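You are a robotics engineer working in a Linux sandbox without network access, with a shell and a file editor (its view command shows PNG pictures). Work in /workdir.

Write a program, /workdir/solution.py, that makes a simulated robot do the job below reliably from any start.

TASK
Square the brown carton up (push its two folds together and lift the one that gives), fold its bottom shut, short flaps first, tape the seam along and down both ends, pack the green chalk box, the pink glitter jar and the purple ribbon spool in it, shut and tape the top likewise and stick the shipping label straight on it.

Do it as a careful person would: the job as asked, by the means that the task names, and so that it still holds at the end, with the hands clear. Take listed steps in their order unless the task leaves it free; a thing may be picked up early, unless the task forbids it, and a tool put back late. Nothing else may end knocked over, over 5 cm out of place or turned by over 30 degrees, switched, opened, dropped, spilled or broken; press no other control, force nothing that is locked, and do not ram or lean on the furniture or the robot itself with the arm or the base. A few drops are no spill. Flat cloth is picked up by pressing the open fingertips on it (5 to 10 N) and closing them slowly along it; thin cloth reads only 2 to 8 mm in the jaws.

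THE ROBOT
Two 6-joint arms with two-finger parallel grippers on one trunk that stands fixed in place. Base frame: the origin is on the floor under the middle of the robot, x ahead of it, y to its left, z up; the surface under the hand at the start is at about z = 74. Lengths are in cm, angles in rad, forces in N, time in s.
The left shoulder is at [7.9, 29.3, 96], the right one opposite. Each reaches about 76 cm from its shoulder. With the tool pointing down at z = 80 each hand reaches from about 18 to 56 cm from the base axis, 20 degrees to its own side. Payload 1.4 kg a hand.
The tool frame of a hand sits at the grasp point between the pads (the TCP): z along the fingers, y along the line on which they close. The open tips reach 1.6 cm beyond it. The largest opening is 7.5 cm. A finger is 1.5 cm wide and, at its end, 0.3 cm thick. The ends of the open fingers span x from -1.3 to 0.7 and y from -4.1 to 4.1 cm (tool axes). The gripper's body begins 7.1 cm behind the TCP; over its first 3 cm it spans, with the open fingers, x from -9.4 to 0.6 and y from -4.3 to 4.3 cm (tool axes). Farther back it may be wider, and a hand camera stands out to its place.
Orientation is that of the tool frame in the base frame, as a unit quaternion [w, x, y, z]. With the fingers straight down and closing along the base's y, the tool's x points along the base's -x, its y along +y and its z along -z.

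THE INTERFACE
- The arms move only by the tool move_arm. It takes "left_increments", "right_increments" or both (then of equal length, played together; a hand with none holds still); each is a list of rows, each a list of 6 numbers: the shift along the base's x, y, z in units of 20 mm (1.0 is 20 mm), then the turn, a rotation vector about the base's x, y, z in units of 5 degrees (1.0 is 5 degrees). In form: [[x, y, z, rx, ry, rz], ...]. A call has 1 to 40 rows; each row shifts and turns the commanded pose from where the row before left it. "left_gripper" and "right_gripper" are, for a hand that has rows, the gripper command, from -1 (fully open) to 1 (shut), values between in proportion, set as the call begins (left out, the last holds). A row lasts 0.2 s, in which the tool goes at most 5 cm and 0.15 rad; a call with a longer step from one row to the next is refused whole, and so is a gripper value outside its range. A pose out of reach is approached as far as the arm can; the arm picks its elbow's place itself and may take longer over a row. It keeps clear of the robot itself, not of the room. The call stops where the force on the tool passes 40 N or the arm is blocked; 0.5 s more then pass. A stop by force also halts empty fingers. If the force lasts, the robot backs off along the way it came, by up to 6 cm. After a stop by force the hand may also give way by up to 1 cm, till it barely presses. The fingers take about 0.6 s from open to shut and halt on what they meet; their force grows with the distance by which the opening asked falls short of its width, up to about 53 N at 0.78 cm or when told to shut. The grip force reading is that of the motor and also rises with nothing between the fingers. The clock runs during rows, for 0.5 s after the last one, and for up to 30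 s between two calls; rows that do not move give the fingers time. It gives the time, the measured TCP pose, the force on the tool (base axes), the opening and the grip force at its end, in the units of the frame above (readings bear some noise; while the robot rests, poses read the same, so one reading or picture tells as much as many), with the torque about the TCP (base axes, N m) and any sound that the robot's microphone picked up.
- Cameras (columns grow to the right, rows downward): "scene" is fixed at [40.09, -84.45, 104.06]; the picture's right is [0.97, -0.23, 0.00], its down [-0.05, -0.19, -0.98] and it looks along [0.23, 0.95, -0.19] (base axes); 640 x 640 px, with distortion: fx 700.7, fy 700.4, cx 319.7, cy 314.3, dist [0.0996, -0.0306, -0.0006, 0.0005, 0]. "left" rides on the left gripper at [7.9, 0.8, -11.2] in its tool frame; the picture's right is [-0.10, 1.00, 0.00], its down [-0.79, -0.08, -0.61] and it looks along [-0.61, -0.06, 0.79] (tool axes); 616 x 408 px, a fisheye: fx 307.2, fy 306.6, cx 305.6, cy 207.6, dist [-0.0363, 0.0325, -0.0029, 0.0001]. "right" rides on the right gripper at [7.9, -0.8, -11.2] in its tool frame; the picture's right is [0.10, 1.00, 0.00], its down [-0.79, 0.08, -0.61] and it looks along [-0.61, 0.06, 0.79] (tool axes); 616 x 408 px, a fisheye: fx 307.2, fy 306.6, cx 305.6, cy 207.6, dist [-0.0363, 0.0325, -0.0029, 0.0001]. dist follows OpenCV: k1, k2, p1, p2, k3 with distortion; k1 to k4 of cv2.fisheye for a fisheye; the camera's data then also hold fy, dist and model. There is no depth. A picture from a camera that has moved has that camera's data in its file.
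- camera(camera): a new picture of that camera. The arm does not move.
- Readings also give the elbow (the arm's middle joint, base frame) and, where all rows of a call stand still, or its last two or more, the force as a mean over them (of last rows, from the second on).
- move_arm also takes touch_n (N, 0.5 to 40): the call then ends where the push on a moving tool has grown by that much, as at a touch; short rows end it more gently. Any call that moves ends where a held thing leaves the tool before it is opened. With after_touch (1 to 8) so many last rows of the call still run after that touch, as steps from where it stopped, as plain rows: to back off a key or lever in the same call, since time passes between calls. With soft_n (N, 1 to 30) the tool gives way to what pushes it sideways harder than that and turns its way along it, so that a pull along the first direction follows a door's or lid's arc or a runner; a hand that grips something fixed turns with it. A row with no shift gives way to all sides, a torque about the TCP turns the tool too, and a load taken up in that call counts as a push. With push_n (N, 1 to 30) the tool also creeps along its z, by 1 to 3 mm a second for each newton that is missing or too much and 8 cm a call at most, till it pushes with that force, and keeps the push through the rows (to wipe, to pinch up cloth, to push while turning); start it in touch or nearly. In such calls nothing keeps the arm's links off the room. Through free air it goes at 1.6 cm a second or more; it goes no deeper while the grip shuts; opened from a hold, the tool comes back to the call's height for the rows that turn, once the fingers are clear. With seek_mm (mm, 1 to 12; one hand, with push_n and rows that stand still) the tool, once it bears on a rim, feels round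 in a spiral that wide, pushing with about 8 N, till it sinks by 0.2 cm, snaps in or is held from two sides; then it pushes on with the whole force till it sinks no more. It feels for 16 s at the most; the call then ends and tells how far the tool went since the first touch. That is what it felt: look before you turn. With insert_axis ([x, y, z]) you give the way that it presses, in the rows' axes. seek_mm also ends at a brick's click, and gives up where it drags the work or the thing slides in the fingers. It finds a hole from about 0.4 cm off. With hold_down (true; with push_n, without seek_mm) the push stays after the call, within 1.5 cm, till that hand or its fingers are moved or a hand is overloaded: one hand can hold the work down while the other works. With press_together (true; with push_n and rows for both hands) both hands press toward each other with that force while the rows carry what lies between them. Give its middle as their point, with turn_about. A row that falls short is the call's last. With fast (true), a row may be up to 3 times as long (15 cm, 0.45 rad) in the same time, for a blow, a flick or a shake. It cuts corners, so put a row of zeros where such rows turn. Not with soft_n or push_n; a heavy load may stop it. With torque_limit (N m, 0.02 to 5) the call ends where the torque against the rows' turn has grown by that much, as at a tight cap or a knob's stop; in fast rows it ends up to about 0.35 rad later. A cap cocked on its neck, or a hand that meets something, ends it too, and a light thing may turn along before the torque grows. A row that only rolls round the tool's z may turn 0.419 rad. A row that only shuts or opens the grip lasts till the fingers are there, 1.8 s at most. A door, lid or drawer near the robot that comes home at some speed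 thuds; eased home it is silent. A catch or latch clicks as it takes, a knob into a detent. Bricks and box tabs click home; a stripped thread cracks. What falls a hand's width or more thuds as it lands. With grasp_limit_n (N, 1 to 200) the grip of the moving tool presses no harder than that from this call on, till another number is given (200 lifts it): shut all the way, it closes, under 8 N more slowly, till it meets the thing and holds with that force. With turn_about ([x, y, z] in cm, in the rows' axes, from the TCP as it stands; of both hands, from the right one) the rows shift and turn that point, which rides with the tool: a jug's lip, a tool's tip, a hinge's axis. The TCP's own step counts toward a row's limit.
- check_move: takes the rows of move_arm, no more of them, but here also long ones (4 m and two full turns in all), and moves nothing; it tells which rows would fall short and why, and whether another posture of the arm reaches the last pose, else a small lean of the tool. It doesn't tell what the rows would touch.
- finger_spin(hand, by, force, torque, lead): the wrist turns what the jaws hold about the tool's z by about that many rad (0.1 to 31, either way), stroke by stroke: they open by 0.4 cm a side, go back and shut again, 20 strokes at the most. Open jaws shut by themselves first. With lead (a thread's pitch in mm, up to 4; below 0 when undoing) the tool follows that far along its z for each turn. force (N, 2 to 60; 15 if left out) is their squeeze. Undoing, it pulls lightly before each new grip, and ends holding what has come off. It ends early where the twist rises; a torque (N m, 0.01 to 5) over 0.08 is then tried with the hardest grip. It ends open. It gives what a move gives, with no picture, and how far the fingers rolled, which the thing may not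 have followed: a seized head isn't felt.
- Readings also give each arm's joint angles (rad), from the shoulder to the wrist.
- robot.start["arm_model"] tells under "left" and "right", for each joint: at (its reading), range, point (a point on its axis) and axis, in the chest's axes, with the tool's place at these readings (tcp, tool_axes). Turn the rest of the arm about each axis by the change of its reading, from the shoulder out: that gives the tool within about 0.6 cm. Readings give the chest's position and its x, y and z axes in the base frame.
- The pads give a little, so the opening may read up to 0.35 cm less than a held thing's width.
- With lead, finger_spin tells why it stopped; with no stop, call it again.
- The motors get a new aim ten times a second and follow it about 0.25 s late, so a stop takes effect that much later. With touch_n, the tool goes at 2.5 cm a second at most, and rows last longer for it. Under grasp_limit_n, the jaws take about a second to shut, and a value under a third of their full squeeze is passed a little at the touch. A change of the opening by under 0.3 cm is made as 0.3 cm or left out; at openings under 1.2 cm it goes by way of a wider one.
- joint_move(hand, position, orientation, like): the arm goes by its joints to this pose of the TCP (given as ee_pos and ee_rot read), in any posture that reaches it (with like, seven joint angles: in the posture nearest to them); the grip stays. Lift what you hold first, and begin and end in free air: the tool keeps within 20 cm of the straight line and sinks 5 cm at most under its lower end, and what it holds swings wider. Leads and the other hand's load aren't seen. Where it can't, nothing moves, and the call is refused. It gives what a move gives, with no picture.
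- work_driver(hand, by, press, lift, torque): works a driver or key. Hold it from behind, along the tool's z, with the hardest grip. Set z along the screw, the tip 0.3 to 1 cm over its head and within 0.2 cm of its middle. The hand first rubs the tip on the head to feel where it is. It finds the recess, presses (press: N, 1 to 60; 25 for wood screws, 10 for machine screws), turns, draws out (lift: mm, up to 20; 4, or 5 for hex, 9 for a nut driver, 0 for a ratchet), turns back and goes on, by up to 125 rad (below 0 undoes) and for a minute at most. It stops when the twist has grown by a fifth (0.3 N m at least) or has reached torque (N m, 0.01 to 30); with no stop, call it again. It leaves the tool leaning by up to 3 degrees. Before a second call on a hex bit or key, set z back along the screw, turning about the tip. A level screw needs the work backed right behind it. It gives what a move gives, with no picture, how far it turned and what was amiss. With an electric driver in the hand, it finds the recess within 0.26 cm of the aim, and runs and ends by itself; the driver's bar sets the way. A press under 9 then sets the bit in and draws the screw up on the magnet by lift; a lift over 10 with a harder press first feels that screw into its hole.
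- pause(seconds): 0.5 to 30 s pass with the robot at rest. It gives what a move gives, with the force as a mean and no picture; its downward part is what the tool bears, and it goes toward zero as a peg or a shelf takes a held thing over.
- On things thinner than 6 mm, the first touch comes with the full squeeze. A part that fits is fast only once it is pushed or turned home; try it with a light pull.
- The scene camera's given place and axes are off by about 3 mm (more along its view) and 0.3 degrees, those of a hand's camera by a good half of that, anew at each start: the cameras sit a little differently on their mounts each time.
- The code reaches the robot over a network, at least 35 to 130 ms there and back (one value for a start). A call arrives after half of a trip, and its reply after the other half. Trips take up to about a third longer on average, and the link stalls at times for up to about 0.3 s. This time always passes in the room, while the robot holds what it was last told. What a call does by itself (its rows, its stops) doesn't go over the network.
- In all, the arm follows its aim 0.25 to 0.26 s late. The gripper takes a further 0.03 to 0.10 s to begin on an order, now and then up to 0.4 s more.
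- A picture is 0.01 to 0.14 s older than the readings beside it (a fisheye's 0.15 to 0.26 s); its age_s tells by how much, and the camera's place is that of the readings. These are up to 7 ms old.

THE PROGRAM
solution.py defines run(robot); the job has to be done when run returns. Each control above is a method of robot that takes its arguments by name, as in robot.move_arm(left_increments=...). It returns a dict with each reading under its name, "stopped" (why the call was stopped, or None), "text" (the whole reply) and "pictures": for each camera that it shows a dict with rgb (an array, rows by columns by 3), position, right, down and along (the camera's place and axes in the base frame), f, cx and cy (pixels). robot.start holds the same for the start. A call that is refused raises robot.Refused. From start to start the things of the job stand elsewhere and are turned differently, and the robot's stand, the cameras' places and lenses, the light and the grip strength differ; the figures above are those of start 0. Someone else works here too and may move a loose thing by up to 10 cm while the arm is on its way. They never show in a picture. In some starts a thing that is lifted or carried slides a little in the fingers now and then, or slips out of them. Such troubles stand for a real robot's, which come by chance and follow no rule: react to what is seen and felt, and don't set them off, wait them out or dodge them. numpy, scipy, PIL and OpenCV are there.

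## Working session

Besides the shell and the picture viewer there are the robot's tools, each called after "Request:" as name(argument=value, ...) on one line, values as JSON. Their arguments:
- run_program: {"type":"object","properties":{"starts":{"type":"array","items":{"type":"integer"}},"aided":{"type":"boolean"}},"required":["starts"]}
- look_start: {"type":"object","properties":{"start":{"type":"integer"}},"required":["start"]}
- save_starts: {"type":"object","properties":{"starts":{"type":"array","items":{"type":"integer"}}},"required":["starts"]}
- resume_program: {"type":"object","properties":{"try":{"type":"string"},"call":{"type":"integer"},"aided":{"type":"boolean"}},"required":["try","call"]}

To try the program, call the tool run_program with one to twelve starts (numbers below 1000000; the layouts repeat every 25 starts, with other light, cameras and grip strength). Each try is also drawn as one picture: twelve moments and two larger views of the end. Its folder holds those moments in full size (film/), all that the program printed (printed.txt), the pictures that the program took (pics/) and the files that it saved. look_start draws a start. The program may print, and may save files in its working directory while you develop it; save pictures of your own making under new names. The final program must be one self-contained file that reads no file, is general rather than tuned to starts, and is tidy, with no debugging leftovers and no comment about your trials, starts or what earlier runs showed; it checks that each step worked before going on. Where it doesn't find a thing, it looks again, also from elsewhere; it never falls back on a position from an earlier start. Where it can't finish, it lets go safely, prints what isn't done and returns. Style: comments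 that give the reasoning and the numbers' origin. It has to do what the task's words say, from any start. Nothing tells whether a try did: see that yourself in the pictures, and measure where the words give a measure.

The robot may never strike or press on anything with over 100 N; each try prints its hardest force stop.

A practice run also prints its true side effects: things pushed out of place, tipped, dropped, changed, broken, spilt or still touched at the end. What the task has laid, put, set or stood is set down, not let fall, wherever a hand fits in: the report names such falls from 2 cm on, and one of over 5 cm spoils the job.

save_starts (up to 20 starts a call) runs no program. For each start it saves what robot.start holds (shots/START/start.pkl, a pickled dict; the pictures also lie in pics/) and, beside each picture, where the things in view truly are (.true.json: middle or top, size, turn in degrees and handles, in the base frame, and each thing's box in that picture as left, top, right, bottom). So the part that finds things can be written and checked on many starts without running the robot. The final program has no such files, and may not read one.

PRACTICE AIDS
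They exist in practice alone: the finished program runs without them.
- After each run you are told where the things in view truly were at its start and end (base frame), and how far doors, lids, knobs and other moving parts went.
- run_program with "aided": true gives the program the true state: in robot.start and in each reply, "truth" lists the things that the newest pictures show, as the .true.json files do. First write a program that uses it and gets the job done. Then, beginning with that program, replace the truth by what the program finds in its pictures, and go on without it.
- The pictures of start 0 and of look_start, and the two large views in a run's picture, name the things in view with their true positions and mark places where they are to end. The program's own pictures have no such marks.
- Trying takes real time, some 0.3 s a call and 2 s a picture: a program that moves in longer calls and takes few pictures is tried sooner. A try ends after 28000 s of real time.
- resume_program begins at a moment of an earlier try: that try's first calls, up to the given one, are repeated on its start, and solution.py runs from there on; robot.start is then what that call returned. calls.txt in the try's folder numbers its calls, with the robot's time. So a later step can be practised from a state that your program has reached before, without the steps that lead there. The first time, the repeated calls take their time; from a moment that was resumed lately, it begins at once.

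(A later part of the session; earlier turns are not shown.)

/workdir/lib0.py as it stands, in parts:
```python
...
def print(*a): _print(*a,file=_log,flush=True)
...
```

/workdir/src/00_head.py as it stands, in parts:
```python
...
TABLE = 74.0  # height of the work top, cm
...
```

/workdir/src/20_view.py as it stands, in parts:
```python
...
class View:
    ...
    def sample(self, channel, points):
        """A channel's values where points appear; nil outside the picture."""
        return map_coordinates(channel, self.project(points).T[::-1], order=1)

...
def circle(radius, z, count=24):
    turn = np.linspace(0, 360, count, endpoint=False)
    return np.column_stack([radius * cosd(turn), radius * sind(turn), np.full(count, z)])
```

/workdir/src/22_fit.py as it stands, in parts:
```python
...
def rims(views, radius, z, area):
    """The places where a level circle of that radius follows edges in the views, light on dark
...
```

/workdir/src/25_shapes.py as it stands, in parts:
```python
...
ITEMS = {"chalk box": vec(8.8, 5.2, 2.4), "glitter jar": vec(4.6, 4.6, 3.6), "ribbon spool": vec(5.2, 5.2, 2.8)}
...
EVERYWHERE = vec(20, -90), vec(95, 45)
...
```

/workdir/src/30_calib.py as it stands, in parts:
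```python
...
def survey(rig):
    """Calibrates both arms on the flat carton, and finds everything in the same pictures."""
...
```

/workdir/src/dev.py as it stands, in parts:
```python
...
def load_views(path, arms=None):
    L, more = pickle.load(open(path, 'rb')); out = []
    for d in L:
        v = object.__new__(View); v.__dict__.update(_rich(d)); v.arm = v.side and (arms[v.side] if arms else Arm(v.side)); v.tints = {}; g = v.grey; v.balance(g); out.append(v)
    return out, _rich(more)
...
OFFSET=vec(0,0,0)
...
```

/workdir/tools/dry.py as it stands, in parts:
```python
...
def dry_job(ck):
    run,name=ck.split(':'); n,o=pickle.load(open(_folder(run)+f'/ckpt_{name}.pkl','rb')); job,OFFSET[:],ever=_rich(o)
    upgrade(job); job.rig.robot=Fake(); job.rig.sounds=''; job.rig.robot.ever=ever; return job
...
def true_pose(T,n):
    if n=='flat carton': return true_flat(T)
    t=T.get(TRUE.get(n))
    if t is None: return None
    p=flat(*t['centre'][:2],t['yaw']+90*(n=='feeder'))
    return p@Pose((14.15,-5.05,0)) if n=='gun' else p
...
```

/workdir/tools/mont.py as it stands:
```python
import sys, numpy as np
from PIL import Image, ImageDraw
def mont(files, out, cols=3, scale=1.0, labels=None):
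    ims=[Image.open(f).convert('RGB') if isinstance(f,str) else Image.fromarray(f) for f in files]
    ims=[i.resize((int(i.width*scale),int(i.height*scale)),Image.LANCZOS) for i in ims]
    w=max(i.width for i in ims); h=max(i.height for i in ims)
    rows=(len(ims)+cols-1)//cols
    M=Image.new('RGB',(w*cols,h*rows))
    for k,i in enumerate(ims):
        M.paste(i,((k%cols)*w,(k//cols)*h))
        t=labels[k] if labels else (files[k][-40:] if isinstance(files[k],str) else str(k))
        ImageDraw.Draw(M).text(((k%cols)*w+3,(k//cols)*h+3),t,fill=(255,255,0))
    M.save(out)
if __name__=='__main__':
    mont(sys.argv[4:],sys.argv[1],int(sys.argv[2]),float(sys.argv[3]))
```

```bash
cd /workdir && cat src/70_pack.py src/28_look.py
```

```text
# ---------------------------------------------------------------- the things to pack
# Frame of each: origin under its middle, x along its length.

PACKING_LEANS, MOVING_LEANS = (-10, -20), (-20, -30, -10, 5, 20, 35, 48)


def packed(x, y, z, bearing, sideways, endways):
    return Pose((x, y, z), exp(np.radians([sideways, endways, 0])) @ rot(Z, bearing) @ DOWN)


# Where the tool lets each go, in the carton's frame. The hand with its camera is longer than the
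# carton, so it leans away from the camera, which then clears the flaps.
# They stand in a row with the tall jar in the middle, where the short flaps do not reach down.
PACKED = {"chalk box": packed(-7.2, 0, 5.3, 0, -4, 11), "glitter jar": packed(2.0, -1.0, 5.7, 180, -7, -11),
          "ribbon spool": packed(7.2, 0.8, 5.7, 185, 4, -6)}


def item_grip(name, bearing, lean):
    """Tool pose, in a thing's frame, whose fingertips reach 1.5 cm down its sides. The chalk box
    is taken near one end, so that the rest of it lies under the palm."""
    along = 2.0 * (name == "chalk box") - max(0, lean - 20) / 35  # fingers that lie flat reach past the middle
    at = rot(Z, bearing) @ vec(along, 0, ITEMS[name][2] - 1.5)
    return Pose(at, aslant(bearing, lean)) @ Pose((0.3, 0, -1.6 + abs(lean) / 90))


def grip_ease(rig, side, name, tool):
    if rig.margin(side, tool) < 0.02:
        return -1.0
    return min(1.5, ease(rig, side, [tool, eased(rig, side, tool + 6 * Z)], ignore=(name, "table", "other arm")))


def handiest(rig, side, name, pose, leans):
    """The ease of the best grip on a thing at pose, and that grip; of equals, the earlier lean."""
    best = (-9, None)
    for lean in leans:
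        grips = [item_grip(name, bearing, lean) for bearing in range(0, 360, 180 if name == "chalk box" else 15)]
        option = max(((grip_ease(rig, side, name, pose @ grip), grip) for grip in grips), key=lambda option: option[0])
        if option[0] > best[0] + 0.1:
            best = option
        if best[0] > 1.0:
            break
    return best


def holding(rig, side, name):
    return -0.7 < rig.gap(side) - ITEMS[name][1] < 0.4


def check_hold(rig, side):
    name = rig.arms[side].holds[0]
    if not holding(rig, side, name):
        raise Trouble(f"lost the {name}")


def take_item(rig, side, name, leans):
    def choose(pose):
        score, grip = handiest(rig, side, name, pose, leans)
        if score < 0:
            raise Trouble(f"the {name} is out of reach")
        return grip

    park(rig, OTHER[side])
    grip = close_in(rig, side, name, choose, 7.5)
    rig.grip(side, 0, grasp_limit_n=20)  # thirty times their weight, and short of denting them
    st(rig, name, side); showitem(rig, name, side)  # DEV
    if not holding(rig, side, name):
        raise Trouble(f"missed the {name}")
    del rig.room[name]
    arm = rig.arms[side]
    arm.holds = name, grip
    arm.held = placed(grip.inv(), np.array([(x * (ITEMS[name][0] - 4.6), 0, 1.5, 3.0) for x in (-0.5, 0.5)]))
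    rise(rig, side, 6)
    check_hold(rig, side)
    return grip


def let_go(rig, side, height):
    arm = rig.arms[side]
    check_hold(rig, side)
    rig.grip(side, ITEMS[arm.holds[0]][1] + 0.9, grasp_limit_n=200)
    arm.empty()
    rise(rig, side, height, speed=1.2)


def set_down(rig, side, place):
    name, grip = rig.arms[side].holds
    travel(rig, side, eased(rig, side, place @ grip + 5 * Z))
    rig.go(side, place @ grip + 2 * Z)
    rig.settle(side)
    rig.go(side, place @ grip + -0.2 * Z, speed=0.5)
    let_go(rig, side, 6)
    put(rig, name, place)


def packing_way(rig, name, place):
    """Straight down, but a centimetre farther from the end wall till the thing is inside."""
    inward = -np.sign(PACKED[name].p[0]) * (name != "glitter jar") * X
    return [eased(rig, "left", place @ (PACKED[name] + (h * Z + (h > 3) * inward))) for h in (18, 14, 11, 8, 5, 2.5, 0)]


def pack_item(rig, name, carton):
    take_item(rig, "left", name, PACKING_LEANS)
    way = packing_way(rig, name, carton.place)
    travel(rig, "left", way[0])
    confirm(rig, carton)
    rig.go("left", way[1])
    rig.settle("left")
    check_hold(rig, "left")
    rig.go("left", *way[2:], speed=0.8)
    st(rig, 'in', 'left'); showbox(rig); showitem(rig, name)  # DEV
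    let_go(rig, "left", 16)
    showitem(rig, name)  # DEV


# ---------------------------------------------------------------- looking for things

PARK = {side: Pose((27, 52 * g, 99), rot(Y, -20) @ DOWN) for side, g in SIDES.items()}
# Till the table has been seen, the arms stay 10 cm above it and short of its far side.
UNKNOWN = {"unseen": (Pose((60, 0, TABLE)), vec(40, 99, 8)), "far side": (Pose((83, 0, TABLE)), vec(20, 99, 28))}
GAZE = unit((-0.34, 0, 0.94))  # a line of sight (tool axes) that passes clear over the fingers


def vantages(rig, side, target, distances, tilts, through=()):
    """Joint angles, line of sight and tool pose of the ways in which a hand's camera can look at
    target from those distances and angles to the vertical, unhindered but by the blocks in through."""
    blocks = [block for name, block in rig.room.items() if name not in through]
    clear, found = clearances(rig, side), []
    for distance, tilt, bearing in product(distances, tilts, range(0, 360, 30)):
        ray = rot(Z, bearing) @ vec(sind(tilt), 0, -cosd(tilt))
        sight = np.array([(*target - back * ray, 1.0) for back in np.arange(3, distance, 1.5)])
        if all(to_block(sight, *block) > 0 for block in blocks):
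            for roll in range(0, 360, 30):
                pose = tip_at(target - distance * ray, rot(ray, roll) @ axes(ray, x=X) @ axes(GAZE, x=X).T, CAMERA)
                q, margin = inverse(side, pose)
                if margin > 0.17 and clear(q).min() > 2:
                    found.append((q, ray, pose))
    return found


def look_from(rig, side, pose):
    travel(rig, side, pose, rest=2)
    rig.arms[side].outlook = rig.aim(side)
    return rig.look(side)


def outlooks(rig, side, target, distances=(24, 32, 42), tilts=(10, 30, 50), through=()):
    """Pictures of target, one after the other, each from the handiest place not yet tried."""
    options = vantages(rig, side, target, distances, tilts, through)
    while options:
        _, ray, pose = min(options, key=lambda option: np.abs(option[0] - rig.arms[side].read).sum())
        options = [option for option in options if option[1] @ ray < cosd(25)]
        with suppress(NoWay):
            yield look_from(rig, side, pose)


def block_at(name, pose):
    return pose @ BLOCKS[name][0], BLOCKS[name][1]


def plain(name, pose):
    """Round things have no heading."""
    return pose if name in SHAPES else Pose(pose.p)


def parts_of(name):
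    return (name, "label") if name == "feeder" else (name,)


def put(rig, name, pose):
    rig.things[name] = pose = plain(name, pose)
    rig.room.update({part: block_at(part, pose) for part in parts_of(name)})


def recognise(rig, views, name, area=EVERYWHERE):
    """Notes a thing's place if the views show it. A true fit agrees in 60 to 80 % of the pixels
    or of the rim (print and glare take the rest), a chance one in under 35 %."""
    pose, quality = search(views, name, area, [block for other, block in rig.room.items() if other not in (name, *UNKNOWN)])
    note("  sees", name, pose and numbers_of(pose), quality, len(views))  # DEV
    if quality > 0.4:
        if name in ("flat carton", "chalk box") and name in rig.things and pose.R[:, 0] @ rig.things[name].R[:, 0] < 0:
            pose = pose @ Pose(R=rot(Z, 180))  # their outlines look the same from both ends
        put(rig, name, pose)
    return quality > 0.4


def find(rig, name, side):
    """Looks for a thing round its last place, then all over the table."""
    if name in rig.things:
        middle, views = rig.things[name](CLUES[name][1] if name in CLUES else 2 * Z), []
        for view in islice(outlooks(rig, side, middle, through=parts_of(name)), 4):
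            views.append(view)
            if len(views) > 1 and recognise(rig, views, name, (middle[:2] - 16, middle[:2] + 16)):
                return rig.things[name]
    views = []
    for side, g in SIDES.items():
        park(rig, OTHER[side])
        for x, y in product((40, 60), (5, 30, 55)):
            views += islice(outlooks(rig, side, vec(x, g * y - 15, TABLE + 3), through=["unseen"]), 1)
    if not recognise(rig, views, name):
        raise Trouble(f"the {name} is not to be found")
    return rig.things[name]


def park(rig, side):
    if not alike(rig.aim(side), PARK[side], 3, 10):
        travel(rig, side, PARK[side])


def spotted(rig, side, name):
    """A thing's exact place, if the hand's camera shows it about where it is on record."""
    before, view = rig.things[name], rig.look(side)
    if name in SHAPES:
        now, quality = refine([view], name, [before])
    else:
        now, quality = search([view], name, (before.p[:2] - 5, before.p[:2] + 5))
    note("  hover", rig.robot.n, name, now and numbers_of(before.inv() @ now), quality); showerr(rig, name, now)  # DEV
    if quality < 0.35 or not alike(now, before, 1.5, 8):
        return None
    # The flatter the line of sight, the less it tells of a small thing's distance.
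    ray = unit(before.p - view.pose.p) * (1, 1, 0) * (name in ITEMS)
    return now + (before.p - now.p) @ ray * ray


def close_in(rig, side, name, choose, gap, hover=6.0):
    """Takes the open fingers down round a thing, in the grip (in its frame) that choose(its pose)
    gives, and returns that grip. Someone may move it meanwhile, so the hand looks from above and once
    more when it is down; it does without that only if a search has just found the thing unmoved."""
    def tool(up):
        return eased(rig, side, rig.things[name] @ grip + up * Z)

    unmoved = False
    for _ in range(6):
        grip = choose(rig.things[name])
        travel(rig, side, tool(hover), gap=gap, rest=2)
        now = spotted(rig, side, name)
        if now or unmoved:
            put(rig, name, now or rig.things[name])
            rig.go(side, tool(2.5))
            rig.settle(side)
            rig.go(side, tool(0), speed=0.6, rest=2)
            if rig.lag(side)[2] < 0.7 and (spotted(rig, side, name) or unmoved):
                return grip
            rise(rig, side, hover, speed=1.2)
        before = rig.things[name]
        unmoved = alike(find(rig, name, side), before, 1.5, 6)
    raise Trouble(f"the {name} does not stay in its place")
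```

```bash
cd /workdir && cat src/20_view.py src/25_shapes.py
```

```text
# ---------------------------------------------------------------- pictures

# Colours as (log R/G, log B/G) against the grey table, which takes out the light and the
# camera's cast, and the angle (degrees) by which a pixel's hue may differ. Read off pictures.
TINTS = {"card": (0.21, -0.31, 12), "orange": (0.42, -0.8, 12), "blue": (-0.47, 0.42, 20),
         "green": (-0.6, -0.27, 20), "slate": (-0.08, 0.12, 35)}


class View:
    """A picture and its camera: projection both ways, and where each colour is."""

    def __init__(self, picture, arm=None, reading=None):
        self.rgb = np.asarray(picture["rgb"])[..., :3]
        self.focal = vec(picture["f"], picture.get("fy", picture["f"]))
        self.centre = vec(picture["cx"], picture["cy"])
        self.dist = np.array(picture.get("dist", np.zeros(5)), float)
        self.fisheye = picture.get("model") == "fisheye"
        self.pose = Pose(picture["position"], np.column_stack([picture[k] for k in ("right", "down", "along")]))
        self.arm = arm
        if arm is not None:
            self.mount = reading.inv() @ self.pose
            self.q, self.flex = arm.read, arm.flex(arm.read, arm.push)
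            self.pose = self.placed(arm.error)
        self.hidden = np.zeros(self.rgb.shape[:2], np.uint8)
        self.tints = {}

    def placed(self, error):
        return self.arm.true_pose(self.q, self.flex, error) @ self.mount

    def project(self, points, pose=None):
        pose = pose or self.pose
        local, k = (np.atleast_2d(points) - pose.p) @ pose.R, self.dist
        if self.fisheye:
            r = np.hypot(local[:, 0], local[:, 1]) + 1e-9
            t = np.minimum(np.arctan2(r, local[:, 2]), 1.6)
            xy = local[:, :2] * (t * np.polyval([k[3], k[2], k[1], k[0], 1], t * t) / r)[:, None]
        else:
            xy = np.clip(local[:, :2] / np.maximum(local[:, 2:], 1e-3), -1.2, 1.2)
            a, b = xy.T
            r2 = a * a + b * b
            xy = xy * np.polyval([k[4], k[1], k[0], 1], r2)[:, None] + np.column_stack(
                [2 * k[2] * a * b + k[3] * (r2 + 2 * a * a), k[2] * (r2 + 2 * b * b) + 2 * k[3] * a * b])
        return xy * self.focal + self.centre

    def sample(self, channel, points):
        """A channel's values where points appear; nil outside the picture."""
        return map_coordinates(channel, self.project(points).T[::-1], order=1)

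    def hide(self, groups):
        """Marks what the arms cover. groups: lists of balls, each list a convex piece."""
        for balls in groups:
            rays = balls[:, :3] - self.pose.p
            far = np.linalg.norm(rays, axis=1)
            seen = (rays @ self.pose.R[:, 2] > 0.3 * far) & (far > balls[:, 3] + 1)
            if seen.any():
                radii = self.focal[0] * np.tan(np.arcsin(balls[seen, 3] / far[seen]).clip(0, 0.8))
                rims = self.project(balls[seen, :3])[:, None] + radii[:, None, None] * circle(1, 0, 12)[:, :2]
                cv2.fillConvexPoly(self.hidden, cv2.convexHull(rims.reshape(-1, 2).astype(np.int32)), 1)

    def balance(self, last):
        """Measures colours against the table's, or against last where too little of it is in view."""
        rgb = gaussian_filter(self.rgb.astype(np.float32), (0.7, 0.7, 0)) + 3
        spots = table_grid(vec(35, -60), vec(65, 25), 1.0).reshape(-1, 3)
        seen = np.column_stack([self.sample(rgb[..., k] * (1 - self.hidden), spots) for k in range(3)])
        seen = seen[(seen.min(1) > 60) & (seen.max(1) < (1.35 if last is None else 1.12) * (seen / (1 if last is None else last / last[1])).min(1))]
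        self.grey = last
        if len(seen) > 300 or last is None:
            self.grey = np.median(seen[seen[:, 1] > 0.7 * np.percentile(seen[:, 1], 80)], 0) if len(seen) else np.full(3, 140.0)
        rgb /= self.grey
        self.light, self.chroma = rgb[..., 1], np.log(rgb[..., ::2] / rgb[..., 1:2])

    def tint(self, name):
        """For each pixel: 1 where it has that colour, -1 where it has another, 0 where one cannot tell."""
        if name not in self.tints:
            strength = np.linalg.norm(self.chroma, axis=2)
            if name == "white":  # 1.5 times as bright as the table and more; the closing fills in print
                score = 6 * (cv2.morphologyEx(self.light, cv2.MORPH_CLOSE, np.ones((5, 5))) - 1.25 - strength)
            elif name == "table":
                score = np.minimum(25 * (0.09 - strength), 6 * np.minimum(self.light - 0.45, 1.3 - self.light))
            else:
                *colour, spread = TINTS[name]
                along, across = (self.chroma @ np.array([colour, (-colour[1], colour[0])]).T / np.dot(colour, colour)).transpose(2, 0, 1)
                off = np.degrees(np.abs(np.arctan2(across, along)))
                score = np.minimum(4 * along - (3 if name == "orange" else 2), 3 * (1 - off / spread))
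                if name == "slate":
                    score = np.minimum(score, 8 * (0.7 - self.light))
            black = (self.light < 0.5) & (strength < 0.09) | (self.light < 0.1)  # grippers, print, the lens's rim
            self.tints[name] = np.where(black | (self.hidden > 0), 0, np.clip(score, -1, 1)).astype(np.float32)
        return self.tints[name]

    def edges(self, channel, points, outward, along, reach, least):
        """For points on a model's edges: the pixel within reach px where channel drops most
        on the way out, the edge's normal in the picture, and whether the drop is over least."""
        pixels = self.project(points)
        tangent = self.project(points + 0.1 * along) - pixels
        normal = tangent[:, ::-1] * (1, -1) / (np.linalg.norm(tangent, axis=1)[:, None] + 1e-9)
        normal *= np.sign(((self.project(points + 0.1 * outward) - pixels) * normal).sum(1))[:, None]
        t = np.arange(-reach - 2, reach + 2.01, 0.5)
        track = pixels[:, None] + normal[:, None] * t[None, :, None]
        values = map_coordinates(channel, [track[..., 1], track[..., 0]], order=1, cval=np.nan)
        drop = np.nan_to_num(values[:, :-4] - values[:, 4:])
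        i, rows = np.clip(drop.argmax(1), 1, drop.shape[1] - 2), np.arange(len(points))
        a, b, c = drop[rows, i - 1], drop[rows, i], drop[rows, i + 1]
        offset = t[i + 2] + 0.5 * np.clip((a - c) / (2 * (a - 2 * b + c) - 1e-9), -1, 1)
        return pixels + normal * offset[:, None], normal, b > least

    def brown(self):
        """Red less blue: high on card, about nil on the grey table and on the card's dark edges."""
        rgb = self.rgb.astype(np.float32)
        return gaussian_filter(rgb[..., 0] - rgb[..., 2], 0.7)


def sample_edges(segments, spacing=0.7):
    """(start, end, outward) segments as points with their outward and along directions."""
    points, outward, along = [], [], []
    for a, b, out in segments:
        a, b = np.asarray(a, float), np.asarray(b, float)
        for t in np.linspace(0, 1, int(np.linalg.norm(b - a) / spacing) + 2):
            points.append(a + t * (b - a))
            outward.append(out)
            along.append(unit(b - a))
    return np.array(points), np.array(outward, float), np.array(along)


def table_grid(low, high, step, z=TABLE):
    """Points on a level, as an array by x and y."""
    x, y = np.meshgrid(np.arange(low[0], high[0], step), np.arange(low[1], high[1], step), indexing="ij")
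    return np.stack([x, y, np.full_like(x, z)], axis=2)


def circle(radius, z, count=24):
    turn = np.linspace(0, 360, count, endpoint=False)
    return np.column_stack([radius * cosd(turn), radius * sind(turn), np.full(count, z)])


# ---------------------------------------------------------------- the things on the table
# Each has its origin on the table; the sizes (cm) are measured in calibrated pictures.

def cuboid(low, high):
    return np.array([(x, y, z) for x in (low[0], high[0]) for y in (low[1], high[1]) for z in (low[2], high[2])], float)


def drum(radius, low, high):
    return np.vstack([circle(radius, low), circle(radius, high)])


ITEMS = {"chalk box": vec(8.8, 5.2, 2.4), "glitter jar": vec(4.6, 4.6, 3.6), "ribbon spool": vec(5.2, 5.2, 2.8)}
LABEL = cuboid((-5, -3.1, 7.5), (5, 3.1, 7.5))
SHAPES = {
    "flat carton": [(cuboid((-16.7, -12, 0.5), (16.7, 12, 1.1)), "card")],
    "gun": [(drum(5.5, 0.5, 5.3) + (-10.5, 6.2, 0), "orange"), (circle(3.75, 5.3) + (-10.5, 6.2, 0), "blue"),
            (cuboid((-29.8, 2.3, 1.3), (-17, 4.4, 4.5)), "blue")],
    "chalk box": [(cuboid((-4.4, -2.6, 0), (4.4, 2.6, 2.4)), "green"), (cuboid((-3.9, -2.1, 2.4), (3.9, 2.1, 2.4)), None)],
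    "feeder": [(cuboid((-1.4, -6, 0), (9.2, 6, 7.3)), "slate"), (LABEL, "white")],  # under the label's middle, x away from the robot
    "leaflet": [(np.array([(x, y, z) for x, z in ((0, 0), (13.4, 26.5)) for y in (-21, 21)]), "white")],
}
# To search for each: a colour of it, that colour's middle in its frame and width, and headings to try.
CLUES = {"flat carton": ("card", (0, 0, 1), 24, (0, 45, 90, 135)), "gun": ("orange", (-10.5, 6.2, 4.5), 10, range(0, 360, 5)),
         "chalk box": ("green", (0, 0, 1.8), 7, (0, 45, 90, 135)), "feeder": ("slate", (4, 0, 5), 12, (-40, 0, 40)),
         "leaflet": ("white", (3, 0, 6), 24, (-15, 0, 15))}
# The block that each takes up, in its own frame.
BLOCKS = {"flat carton": (Pose((0, 0, 0.65)), vec(17, 12.1, 0.65)), "gun": (Pose((-14.2, 5.1, 2.9)), vec(15.7, 6.6, 2.9)),
          "feeder": (Pose((3.9, 0, 3.8)), vec(5.4, 6, 3.8)), "label": (Pose(7.4 * Z), vec(5, 3.1, 0.3)),
          "leaflet": (Pose((13.8, 0, 9.6), rot(Y, 26.8)), vec(8, 21, 15)),
          **{name: (Pose(size[2] / 2 * Z), size / 2) for name, size in ITEMS.items()}}
TABLE_HALF = vec(35, 60)
EVERYWHERE = vec(20, -90), vec(95, 45)


def posed(pose, parts):
    return [(pose(points), colour) for points, colour in parts]


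def refine(views, name, guesses):
    """The pose, near the guesses, in which a thing's shape fits the views best, and how well."""
    points = np.vstack([points for points, _ in SHAPES[name]])
    middle = (points.min(0) + points.max(0)) / 2
    centres = np.array([guess(middle) for guess in guesses])
    radius = 1.1 * np.linalg.norm(points - middle, axis=1).max() + 2 + np.ptp(centres, axis=0).max() / 2
    patches = patches_of(views, centres.mean(0), radius, 8 if name == "leaflet" else 4)  # no one view shows all of that
    if not patches:
        return guesses[0], 0.0

    def pose(x, y, yaw):
        return flat(x, y, yaw) @ Pose(-middle * (1, 1, 0))

    numbers, quality = fit(patches, lambda *numbers: posed(pose(*numbers), SHAPES[name]),
                           [numbers_of(guess @ Pose(middle)) for guess in guesses],
                           vec(radius / 8, radius / 8, 10))
    return pose(*numbers), quality


def search_round(views, name, area, taken):
    """The jar is nearly as grey as the table, so both round things are found by the rim of their
    top. The spool's has a purple ring (log B/G over 0.1), the jar's no colour at all."""
    radius = ITEMS[name][0] / 2
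    for place, share in rims(views, radius, TABLE + ITEMS[name][2], area):
        top = place + np.vstack([circle(part * radius, 0) for part in (0.2, 0.5, 0.72, 0.8, 0.88)])
        hues = [[view.sample(view.chroma[..., k], top) for k in (0, 1)] for view in views if view.sample(1.0 - view.hidden, top).mean() > 0.6]
        if hues and all(to_block(vec(*place, 1)[None], *block) > 0 for block in taken):
            purple, colourful = np.median([(np.percentile(hue[1], 85), np.percentile(np.abs(hue), 85)) for hue in hues], 0)
            if purple > 0.06 if name == "ribbon spool" else purple < 0.05 and colourful < 0.12:
                return flat(*place[:2], 0), share
    return None, 0.0


def search(views, name, area=EVERYWHERE, taken=()):
    """Looks for a thing all over an area, but not in the blocks that are taken by others.
    Returns its pose and how well it fits there."""
    if name not in SHAPES:
        return search_round(views, name, area, taken)
    colour, middle, size, headings = CLUES[name]
    found = [refine(views, name, [flat(*place[:2], yaw) @ Pose(vec(-1, -1, 0) * middle) for yaw in headings])
             for place in blots(views, colour, TABLE + middle[2], size, area)]
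    return max(found, key=lambda found: found[1], default=(None, 0.0))


def search_table(views):
    """The frame in the middle of the table top: where a rectangle of its size covers most grey."""
    grid, found = table_grid(vec(0, -130), vec(130, 90), 1.0), []
    for yaw in range(-6, 7):
        turned = grid @ rot(Z, yaw).T
        cover = uniform_filter(colour_map(views, "table", turned), (2 * TABLE_HALF).astype(int) - 1, mode="constant")
        found.append((cover.max(), *turned[np.unravel_index(cover.argmax(), cover.shape)][:2], yaw))
    return flat(*max(found)[1:])
```

```bash
cd /workdir && cat src/22_fit.py; sed -n 95,129p src/30_calib.py; cat tools/dev.py | head -50
```

```text
# ---------------------------------------------------------------- fitting models to pictures
# A model is a list of convex parts, (corner points, colour), the nearer ones last.

class Patch:
    """The part of a picture round a thing, redrawn as a pinhole camera aimed at it would see it,
    so that straight edges are straight."""

    def __init__(self, view, centre, radius):
        ray = centre - view.pose.p
        half = np.tan(np.arcsin(min(radius / np.linalg.norm(ray), 0.75)))
        self.view, self.pose = view, Pose(view.pose.p, axes(ray, x=view.pose.R[:, 0]))
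        self.size = int(np.clip(2 * half * view.focal[0], 150, 330))
        self.focal = self.size / 2 / half
        u, v = np.meshgrid(*[(np.arange(self.size) - self.size / 2) / self.focal] * 2)
        source = view.project(self.pose(np.column_stack([u.ravel(), v.ravel(), np.ones(u.size)])))
        self.source, self.tints = source.reshape(self.size, self.size, 2).astype(np.float32), {}

    def tint(self, name):
        if name not in self.tints:
            self.tints[name] = cv2.remap(self.view.tint(name), self.source, None, cv2.INTER_LINEAR)
        return self.tints[name]

    def masks(self, parts):
        """For each colour, the pixels in which the model shows it."""
        colours = list({colour for _, colour in parts})
        canvas = np.zeros((self.size, self.size), np.uint8)
        for points, colour in parts:
            local = (points - self.pose.p) @ self.pose.R
            pixels = local[:, :2] / np.maximum(local[:, 2:], 2) * self.focal + self.size / 2
            cv2.fillConvexPoly(canvas, cv2.convexHull((16 * pixels).astype(np.int32)), colours.index(colour) + 1, shift=4)
        return {colour: (canvas == k + 1).view(np.uint8) for k, colour in enumerate(colours) if colour}

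    def evidence(self, parts):
        return sum(cv2.mean(self.tint(colour), mask)[0] * cv2.countNonZero(mask) for colour, mask in self.masks(parts).items())


def agreement(patches, parts):
    """Of all pixels that have a colour in the model or in the pictures, the share that has it in both."""
    both = either = 0
    for patch in patches:
        masks = patch.masks(parts)
        near = cv2.dilate(sum(masks.values()), np.ones((patch.size // 10,) * 2, np.uint8)) > 0
        for colour, mask in masks.items():
            tint = patch.tint(colour)
            both += ((tint > 0) & (mask > 0)).sum()
            either += ((tint > 0) & near | (tint < 0) & (mask > 0)).sum()
    return both / (either + 100)


def fit(patches, model, guesses, steps):
    """The numbers for which model(*numbers) best covers its colours, and how well it then agrees.
    The six best guesses are improved a little, the best of these to the end."""
    def cost(u):
        return -sum(patch.evidence(model(*u * steps)) for patch in patches)

    def improve(start, scale, tries):
        found = minimize(cost, start, method="Nelder-Mead",
                         options={"initial_simplex": start + scale * np.vstack([0 * start, np.eye(len(start))]),
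                                  "maxfev": tries * len(start), "xatol": 0.01, "fatol": np.inf})
        return found.fun, found.x

    best = min((improve(start, 1, 15) for start in sorted(np.divide(guesses, steps), key=cost)[:6]), key=lambda found: found[0])[1]
    for scale in (-1, 0.3):
        best = improve(best, scale, 40)[1]
    return best * steps, agreement(patches, model(*best * steps))


def patches_of(views, centre, radius, count=4):
    """Patches from the nearest views that show centre and much of what is round it."""
    spots = centre + np.vstack([circle(0.2 * radius, 0, 8), circle(0.5 * radius, 0, 8)])
    shown = {view: view.sample(1.0 - view.hidden, spots).mean() for view in views}
    views = sorted((view for view in views if shown[view] > 0.4), key=lambda view: np.linalg.norm(view.pose.p - centre) / shown[view] ** 2)
    return [Patch(view, centre, radius) for view in views[:count]]


def colour_map(views, colour, grid):
    """The mean evidence of a colour on a grid of points, over the views that see each."""
    seen = np.array([view.sample(view.tint(colour), grid.reshape(-1, 3)) for view in views])
    return (seen.sum(0) / (np.abs(seen).sum(0) + 0.3)).reshape(grid.shape[:2])


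def peaks(grid, score, apart, least):
    """The grid points, best first, that have the highest score within apart steps."""
    found = np.argwhere((score == maximum_filter(score, int(apart))) & (score > least))
    return [(grid[i, j], score[i, j]) for i, j in sorted(found, key=lambda peak: -score[tuple(peak)])]


def blots(views, colour, z, size, area):
    """The three likeliest places where a blot of a colour and about that size lies on a level."""
    step = min(1.0, size / 12)
    grid = table_grid(*area, step, z)
    score = gaussian_filter(np.maximum(colour_map(views, colour, grid), 0), size / 3 / step, mode="constant")
    return [place for place, _ in peaks(grid, score, size / step, max(0.02, 0.3 * score.max()))[:3]]


def rims(views, radius, z, area):
    """The places where a level circle of that radius follows edges in the views, light on dark
    or dark on light, each with the share of the circle that does."""
    step = 0.12  # a pixel at the usual distance
    knots, reach = table_grid(*area, 8 * step, z), int(radius / step) + 3

    def fine(values):
        """Only every eighth point is projected, to save time."""
        return cv2.resize(values.reshape(*knots.shape[:2], -1).astype(np.float32), None, fx=8, fy=8)

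    def round_ring(values, weights=1):
        return cv2.filter2D(values, -1, (ring * weights).astype(np.float32), borderType=cv2.BORDER_CONSTANT)

    offsets = step * (np.arange(-reach, reach + 1)[:, None] + 1j * np.arange(-reach, reach + 1))
    ring = np.exp(-((np.abs(offsets) - radius) / step) ** 2)
    ring /= ring.sum()
    # Doubled angles make the sense of an edge immaterial.
    doubled, total, cover = 2 * np.angle(offsets), 0, 0
    for view in views:
        source = fine(view.project(knots.reshape(-1, 3)))
        light, seen = (cv2.remap(channel, source, None, cv2.INTER_LINEAR) for channel in (view.light, 1 - view.hidden.astype(np.float32)))
        a, b = np.gradient(cv2.GaussianBlur(np.log(light + 0.05), (7, 7), 0.8))
        # A step of 3 % in brightness, about the grain's height, counts half.
        weight = (cv2.erode(seen, np.ones((5, 5))) > 0.99) / (a * a + b * b + 0.012 ** 2)
        score = round_ring((a * a - b * b) * weight, np.cos(doubled)) + round_ring(2 * a * b * weight, np.sin(doubled))
        # Pictures taken from different postures agree to about 0.3 cm.
        total = total + 0.2 * score + 0.8 * cv2.dilate(score, np.ones((3, 3) if len(views) < 3 else (7, 7))).clip(0)
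        cover = cover + seen
    return peaks(fine(knots).astype(float), gaussian_filter(total / (0.3 + round_ring(cover)), 1.5), radius / step, 0.2)[:8]
                chosen.append(max(options, key=lambda a: min(np.linalg.norm((a[0] - b[0]) * spread) for b in chosen)))
            while chosen:
                nearest = np.argmin([np.abs(q - rig.arms[side].read).max() for q, _, _ in chosen])
                views.append(look_from(rig, side, chosen.pop(nearest)[2]))
            park(rig, side)
        views.append(rig.look("scene"))
        if calibrated(rig, carton, views):
            break
        views = []
    else:
        raise Trouble("the arms could not be calibrated")
    take_stock(rig, views)
    dump_views('survey.pkl', views, carton=carton, truth=rig.robot.ever)  # DEV


def calibrated(rig, carton, views):
    """Whether all views agree to a pixel after calibration; they don't if the carton was moved."""
    # Only the slots between the flaps tell its two ends apart.
    options = [(turned, [(view, match) for view in views if (match := match_flat(view, turned))])
               for turned in (carton, carton @ Pose(R=rot(Z, 180)))]
    carton, matches = max(options, key=lambda option: sum(len(match[0]) for _, match in option[1]))
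    if len(matches) < 0.7 * len(views) or not calibrate(rig, carton, matches):
        return False
    for view in views:
        view.pose = view.placed(view.arm.error) if view.arm else view.pose @ rig.scene_error
    return True


def take_stock(rig, views):
    rig.things["table"] = search_table(views)
    for name in ("leaflet", "feeder", "gun", "chalk box", "ribbon spool", "glitter jar"):
        if not recognise(rig, views, name):
            find(rig, name, "left")
    for name in UNKNOWN:
        del rig.room[name]
import os,sys,glob,pickle,json
sys.path.insert(0,'/workdir/tools')
_c=os.getcwd(); os.chdir('/tmp')
for _f in sorted(glob.glob('/workdir/src/[0-9]*.py'))+['/workdir/src/dev.py']: exec(compile(open(_f).read(),_f,'exec'))
os.chdir(_c); _log=sys.stdout
import camlib as cl
from mont import mont
def ortho(v, frame, xr, yr, z=0, s=30, step=2):
    xs = np.arange(xr[0], xr[1], 1 / s); ys = np.arange(yr[1], yr[0], -1 / s); gx, gy = np.meshgrid(xs, ys)
    px = v.project(frame(np.column_stack([gx.ravel(), gy.ravel(), np.full(gx.size, z)]))).astype(np.float32).reshape(*gx.shape, 2)
    im = cv2.remap(np.ascontiguousarray(v.rgb), px[..., 0], px[..., 1], cv2.INTER_CUBIC)
    if step:
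        for x in range(int(np.ceil(xr[0] / step)) * step, int(xr[1]) + 1, step):
            c = int((x - xr[0]) * s); cv2.putText(im, str(x), (c + 2, 12), 0, 0.4, (255, 255, 0))
            for y in range(int(np.ceil(yr[0] / step)) * step, int(yr[1]) + 1, step):
                r = int((yr[1] - y) * s); cv2.circle(im, (c, r), 1, (0, 255, 0), -1); cv2.putText(im, str(y), (2, r), 0, 0.4, (255, 255, 0))
    return im
def save(im, name='a'): cv2.imwrite(f'/workdir/view/{name}.png', np.ascontiguousarray(im[..., ::-1]))
def gamma(im, g=0.6): return (255 * (im / 255.0) ** g).astype(np.uint8)
def overlay(patch, parts, size=300):
    k=size/patch.size; im=cv2.resize(cv2.remap(np.ascontiguousarray(patch.view.rgb),patch.source,None,cv2.INTER_CUBIC),(size,size),interpolation=cv2.INTER_CUBIC); im=gamma(im,0.8)
    hid=cv2.resize(cv2.remap(patch.view.hidden,patch.source,None,cv2.INTER_NEAREST),(size,size)); im[hid>0,2]=np.minimum(255,im[hid>0,2].astype(int)+60)
    for pts,c in parts:
        l=(pts-patch.pose.p)@patch.pose.R; px=(l[:,:2]/np.maximum(l[:,2:],2)*patch.focal+patch.size/2+0.5)*k-0.5
        cv2.polylines(im,[cv2.convexHull((16*px).astype(np.int32))],True,(0,255,255) if c else (255,255,0),1,cv2.LINE_AA,4)
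    return im
def grid(ims,cols):
    ims=list(ims)+[ims[0]*0]*(-len(ims)%cols); return np.vstack([np.hstack(ims[i:i+cols]) for i in range(0,len(ims),cols)])
def tint_im(patch,c,size=300):
    t=cv2.resize(patch.tint(c),(size,size)); return np.dstack([(127+127*t).astype(np.uint8)]*3)
class StartRobot:
    def __init__(s,k): s.start=pickle.load(open(f'/workdir/shots/{k}/start.pkl','rb'))
    def camera(s,camera): return s.start
```

```bash
cd /workdir && sed -n '/^def dump_views/,/^def [a-z_]*(.*):$/p;/^def load_views/,+14p' src/dev.py | cut -c1-200 | head -40; head -12 runs/110_start157/log.txt | cut -c1-150; cat > /tmp/a.py <<'E'
exec(open('/workdir/tools/dry.py').read())
for run in ('110_start155','110_start159','110_start157'):
    job=dry_job(run+':1'); rig=job.rig
    V,M=load_views(f'/workdir/runs/{run}/survey.pkl',rig.arms); T=M['truth']
    for name in ('glitter jar','ribbon spool'):
        radius=ITEMS[name][0]/2; t=true_pose(T,name)
        print(run,name,'true',np.round(t.p[:2]+OFFSET[:2],1))
        for place,share in rims(V,radius,TABLE+ITEMS[name][2],EVERYWHERE):
            top = place + np.vstack([circle(part * radius, 0) for part in (0.2, 0.5, 0.72, 0.8, 0.88)])
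            vs=[view for view in V if view.sample(1.0 - view.hidden, top).mean() > 0.6]
            hues = [[view.sample(view.chroma[..., k], top) for k in (0, 1)] for view in vs]
            if hues:
                purple, colourful = np.median([(np.percentile(hue[1], 85), np.percentile(np.abs(hue), 85)) for hue in hues], 0)
                print('    %s %.2f n %d purple %.3f col %.3f light %.2f'%(np.round(place[:2],1),share,len(vs),purple,colourful,np.median([np.median(v.sample(v.light,top)) for v in vs])),'*' if np.linalg.norm(place[:2]-t.p[:2])<2.5 else '')
E
python3 /tmp/a.py
```

```text
def dump_views(path, views, **more):
    pickle.dump(([{**{k: _plain(x) for k, x in v.__dict__.items() if k not in ('arm','tints','light','chroma')}, 'side': v.arm and v.arm.side} for v in views], _plain(more)), open(path, 'wb'))
def load_views(path, arms=None):
def load_views(path, arms=None):
    L, more = pickle.load(open(path, 'rb')); out = []
    for d in L:
        v = object.__new__(View); v.__dict__.update(_rich(d)); v.arm = v.side and (arms[v.side] if arms else Arm(v.side)); v.tints = {}; g = v.grey; v.balance(g); out.append(v)
    return out, _rich(more)
PIV={'front bottom flap':(0,-7.15,-5.1),'back bottom flap':(0,7.15,-5.1),'front top flap':(0,-7.15,5.1),'back top flap':(0,7.15,5.1),
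     'right bottom flap':(-10.17,0,-4.7),'left bottom flap':(10.17,0,-4.7),'right top flap':(-10.17,0,4.7),'left top flap':(10.17,0,4.7)}
OFFSET=vec(0,0,0)
def true_box(rig):
    T=rig.robot.truth; k=[n for n in PIV if n in T]; A=[PIV[n] for n in k]; B=[T[n]['pivot'] for n in k]
    for n,p in (('brown carton',(0,-7.15,0)),('back wall',(0,7.15,0)),('right wall',(-10.17,0,0)),('left wall',(10.17,0,0))):
        if n in T: A.append(p); B.append(T[n]['centre'])
    A,B=np.array(A,float),np.array(B,float)
    if len(A)<3 or np.linalg.svd(A-A.mean(0))[1][1]<1: return Pose()
    wall = next((T[n]['now'] if n != 'back wall' else 180 - T[n]['now'] for n in ('left wall', 'right wall', 'back wall') if n in T), 90)
  sees flat carton [ 51.1 -18.3 112.7] 0.87 3
calibration 20 0.79 [ 48.3 -19.  114.7]
  sees leaflet [78.1 -6.6 -0.5] 0.63 20
  sees feeder [58.4 18.6 40. ] 0.64 20
  sees gun [ 79.  -48.7  -0.9] 0.67 20
  sees chalk box [39.6 15.9 41.7] 0.45 20
  sees ribbon spool [51.1 34.6  0. ] 0.4 20
  sees ribbon spool [50.4 33.2  0. ] 0.28 10
TROUBLE the ribbon spool is not to be found ['survey:take_stock(rig, views)', 'take_stock:find(rig, name, "left")', 'find:raise Trouble(f"the {name} i
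  sees flat carton [ 48.1 -19.4 115.2] 0.87 3
calibration 19 0.41 [ 48.8 -18.8 113.1]
  sees leaflet [78.6 -7.  -1.7] 0.63 20
110_start155 glitter jar true [59.9 11.9]
    [58.2 -3.7] 0.49 n 10 purple 0.141 col 0.111 light 1.26 
    [ 81.  -40.6] 0.43 n 12 purple -0.052 col 0.078 light 1.25 
    [60.4 11.5] 0.35 n 5 purple 0.001 col 0.053 light 0.75 *
    [58.7  8.7] 0.30 n 6 purple 0.033 col 0.067 light 0.73 
    [43.1  3.7] 0.30 n 9 purple -0.003 col 0.276 light 0.54 
    [ 80.5 -18.9] 0.29 n 11 purple -0.228 col 0.251 light 0.58 
    [44.2  7.6] 0.28 n 6 purple -0.004 col 0.175 light 0.52 
    [ 46.6 -61.9] 0.26 n 10 purple 0.405 col 0.416 light 0.41 
110_start155 ribbon spool true [58.7 -3.3]
    [59.2 -3.4] 0.55 n 11 purple 0.157 col 0.134 light 1.23 *
    [ 81.6 -41. ] 0.36 n 12 purple -0.052 col 0.088 light 1.24 
    [44.3  7.7] 0.34 n 7 purple -0.008 col 0.236 light 0.54 
    [43.5  4.6] 0.33 n 9 purple -0.009 col 0.264 light 0.53 
    [58.8 10. ] 0.31 n 6 purple 0.031 col 0.065 light 0.75 
    [ 47.1 -63.2] 0.30 n 12 purple 0.414 col 0.431 light 0.41 
    [61.  12.4] 0.30 n 5 purple 0.017 col 0.052 light 0.76 
    [ 81.  -20.2] 0.29 n 11 purple -0.222 col 0.250 light 0.58 
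110_start159 glitter jar true [50.4 19.8]
    [49.7  9.7] 0.50 n 6 purple 0.115 col 0.098 light 1.20 
    [ 77.5 -31.6] 0.41 n 18 purple -0.048 col 0.095 light 1.23 
    [50.3 19.4] 0.38 n 4 purple -0.007 col 0.031 light 0.80 *
    [ 73.9 -11.3] 0.31 n 11 purple -0.228 col 0.249 light 0.56 
    [44.7 43.6] 0.29 n 2 purple -0.161 col 0.254 light 0.47 
    [48.  16.3] 0.29 n 6 purple 0.035 col 0.058 light 0.77 
    [ 20.  -30.2] 0.24 n 9 purple -0.138 col 0.370 light 0.44 
    [46.8 -3.3] 0.23 n 11 purple -0.007 col 0.229 light 0.68 
110_start159 ribbon spool true [50.4 10.8]
    [50.5 10.5] 0.73 n 6 purple 0.134 col 0.115 light 1.22 *
    [50.7 20.1] 0.44 n 5 purple 0.014 col 0.034 light 0.76 
    [ 78.4 -32. ] 0.40 n 18 purple -0.048 col 0.101 light 1.22 
    [47.8 -3.2] 0.39 n 11 purple -0.008 col 0.217 light 0.58 
    [ 74.9 -12.7] 0.33 n 11 purple -0.225 col 0.294 light 0.56 
    [46.3 -0.2] 0.31 n 7 purple 0.003 col 0.275 light 0.55 
    [45.  43.5] 0.27 n 2 purple -0.189 col 0.259 light 0.48 
    [ 79.2 -39.1] 0.25 n 18 purple -0.020 col 0.031 light 1.45 
110_start157 glitter jar true [40.7  3.8]
    [40.6  3.7] 0.57 n 11 purple -0.014 col 0.050 light 0.78 *
    [51.9 33.4] 0.50 n 7 purple 0.091 col 0.080 light 1.21 
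    [ 78.  -17.3] 0.42 n 11 purple -0.044 col 0.070 light 1.28 
    [39.4 14.6] 0.31 n 12 purple 0.003 col 0.185 light 0.58 
    [47.5 44.4] 0.28 n 3 purple -0.076 col 0.411 light 0.43 
    [79.1  3.3] 0.28 n 10 purple -0.232 col 0.252 light 0.57 
    [ 94.9 -10.9] 0.24 n 6 purple -0.017 col 0.060 light 1.12 
    [ 94.9 -15.5] 0.22 n 10 purple -0.019 col 0.035 light 1.23 
110_start157 ribbon spool true [53.2 35.3]
    [52.8 35.1] 0.59 n 7 purple 0.104 col 0.091 light 1.17 *
    [40.9  4.3] 0.42 n 10 purple 0.002 col 0.049 light 0.78 
    [ 78.  -17.5] 0.39 n 11 purple -0.045 col 0.058 light 1.27 
    [38.9 14.5] 0.38 n 12 purple 0.003 col 0.269 light 0.63 
    [41.3 17. ] 0.35 n 12 purple 0.004 col 0.229 light 0.59 
    [ 77.2 -24.8] 0.25 n 12 purple -0.015 col 0.031 light 1.49 
    [81.5  5.3] 0.25 n 8 purple -0.205 col 0.253 light 0.57 
    [ 94.9 -24.5] 0.24 n 8 purple -0.019 col 0.037 light 1.41 
```

```bash
cd /workdir; ls; wc -l src/*.py; ls runs | tail -30
```

```text
build.py
exp.py
lib0.py
old
pics
runs
shots
solution.py
src
start0
tools
view
   135 src/00_head.py
   299 src/10_arm.py
   182 src/15_room.py
   135 src/20_view.py
   126 src/22_fit.py
    92 src/25_shapes.py
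   134 src/28_look.py
   129 src/30_calib.py
   118 src/35_carton.py
   160 src/38_square.py
   143 src/40_box.py
   141 src/50_flaps.py
   216 src/60_tape.py
   114 src/70_pack.py
   142 src/75_label.py
   184 src/80_plan.py
   195 src/90_main.py
   145 src/dev.py
  2790 total
104_start146
104_start149
105_start129
106_start129
107_start129
108_start129
109_start150
109_start151
109_start156
109_start160
109_start161
109_start165
109_start166
109_start167
109_start168
109_start170
109_start171
109_start174
110_start152
110_start153
110_start154
110_start155
110_start157
110_start158
110_start159
110_start162
110_start163
110_start164
110_start169
110_start172
```

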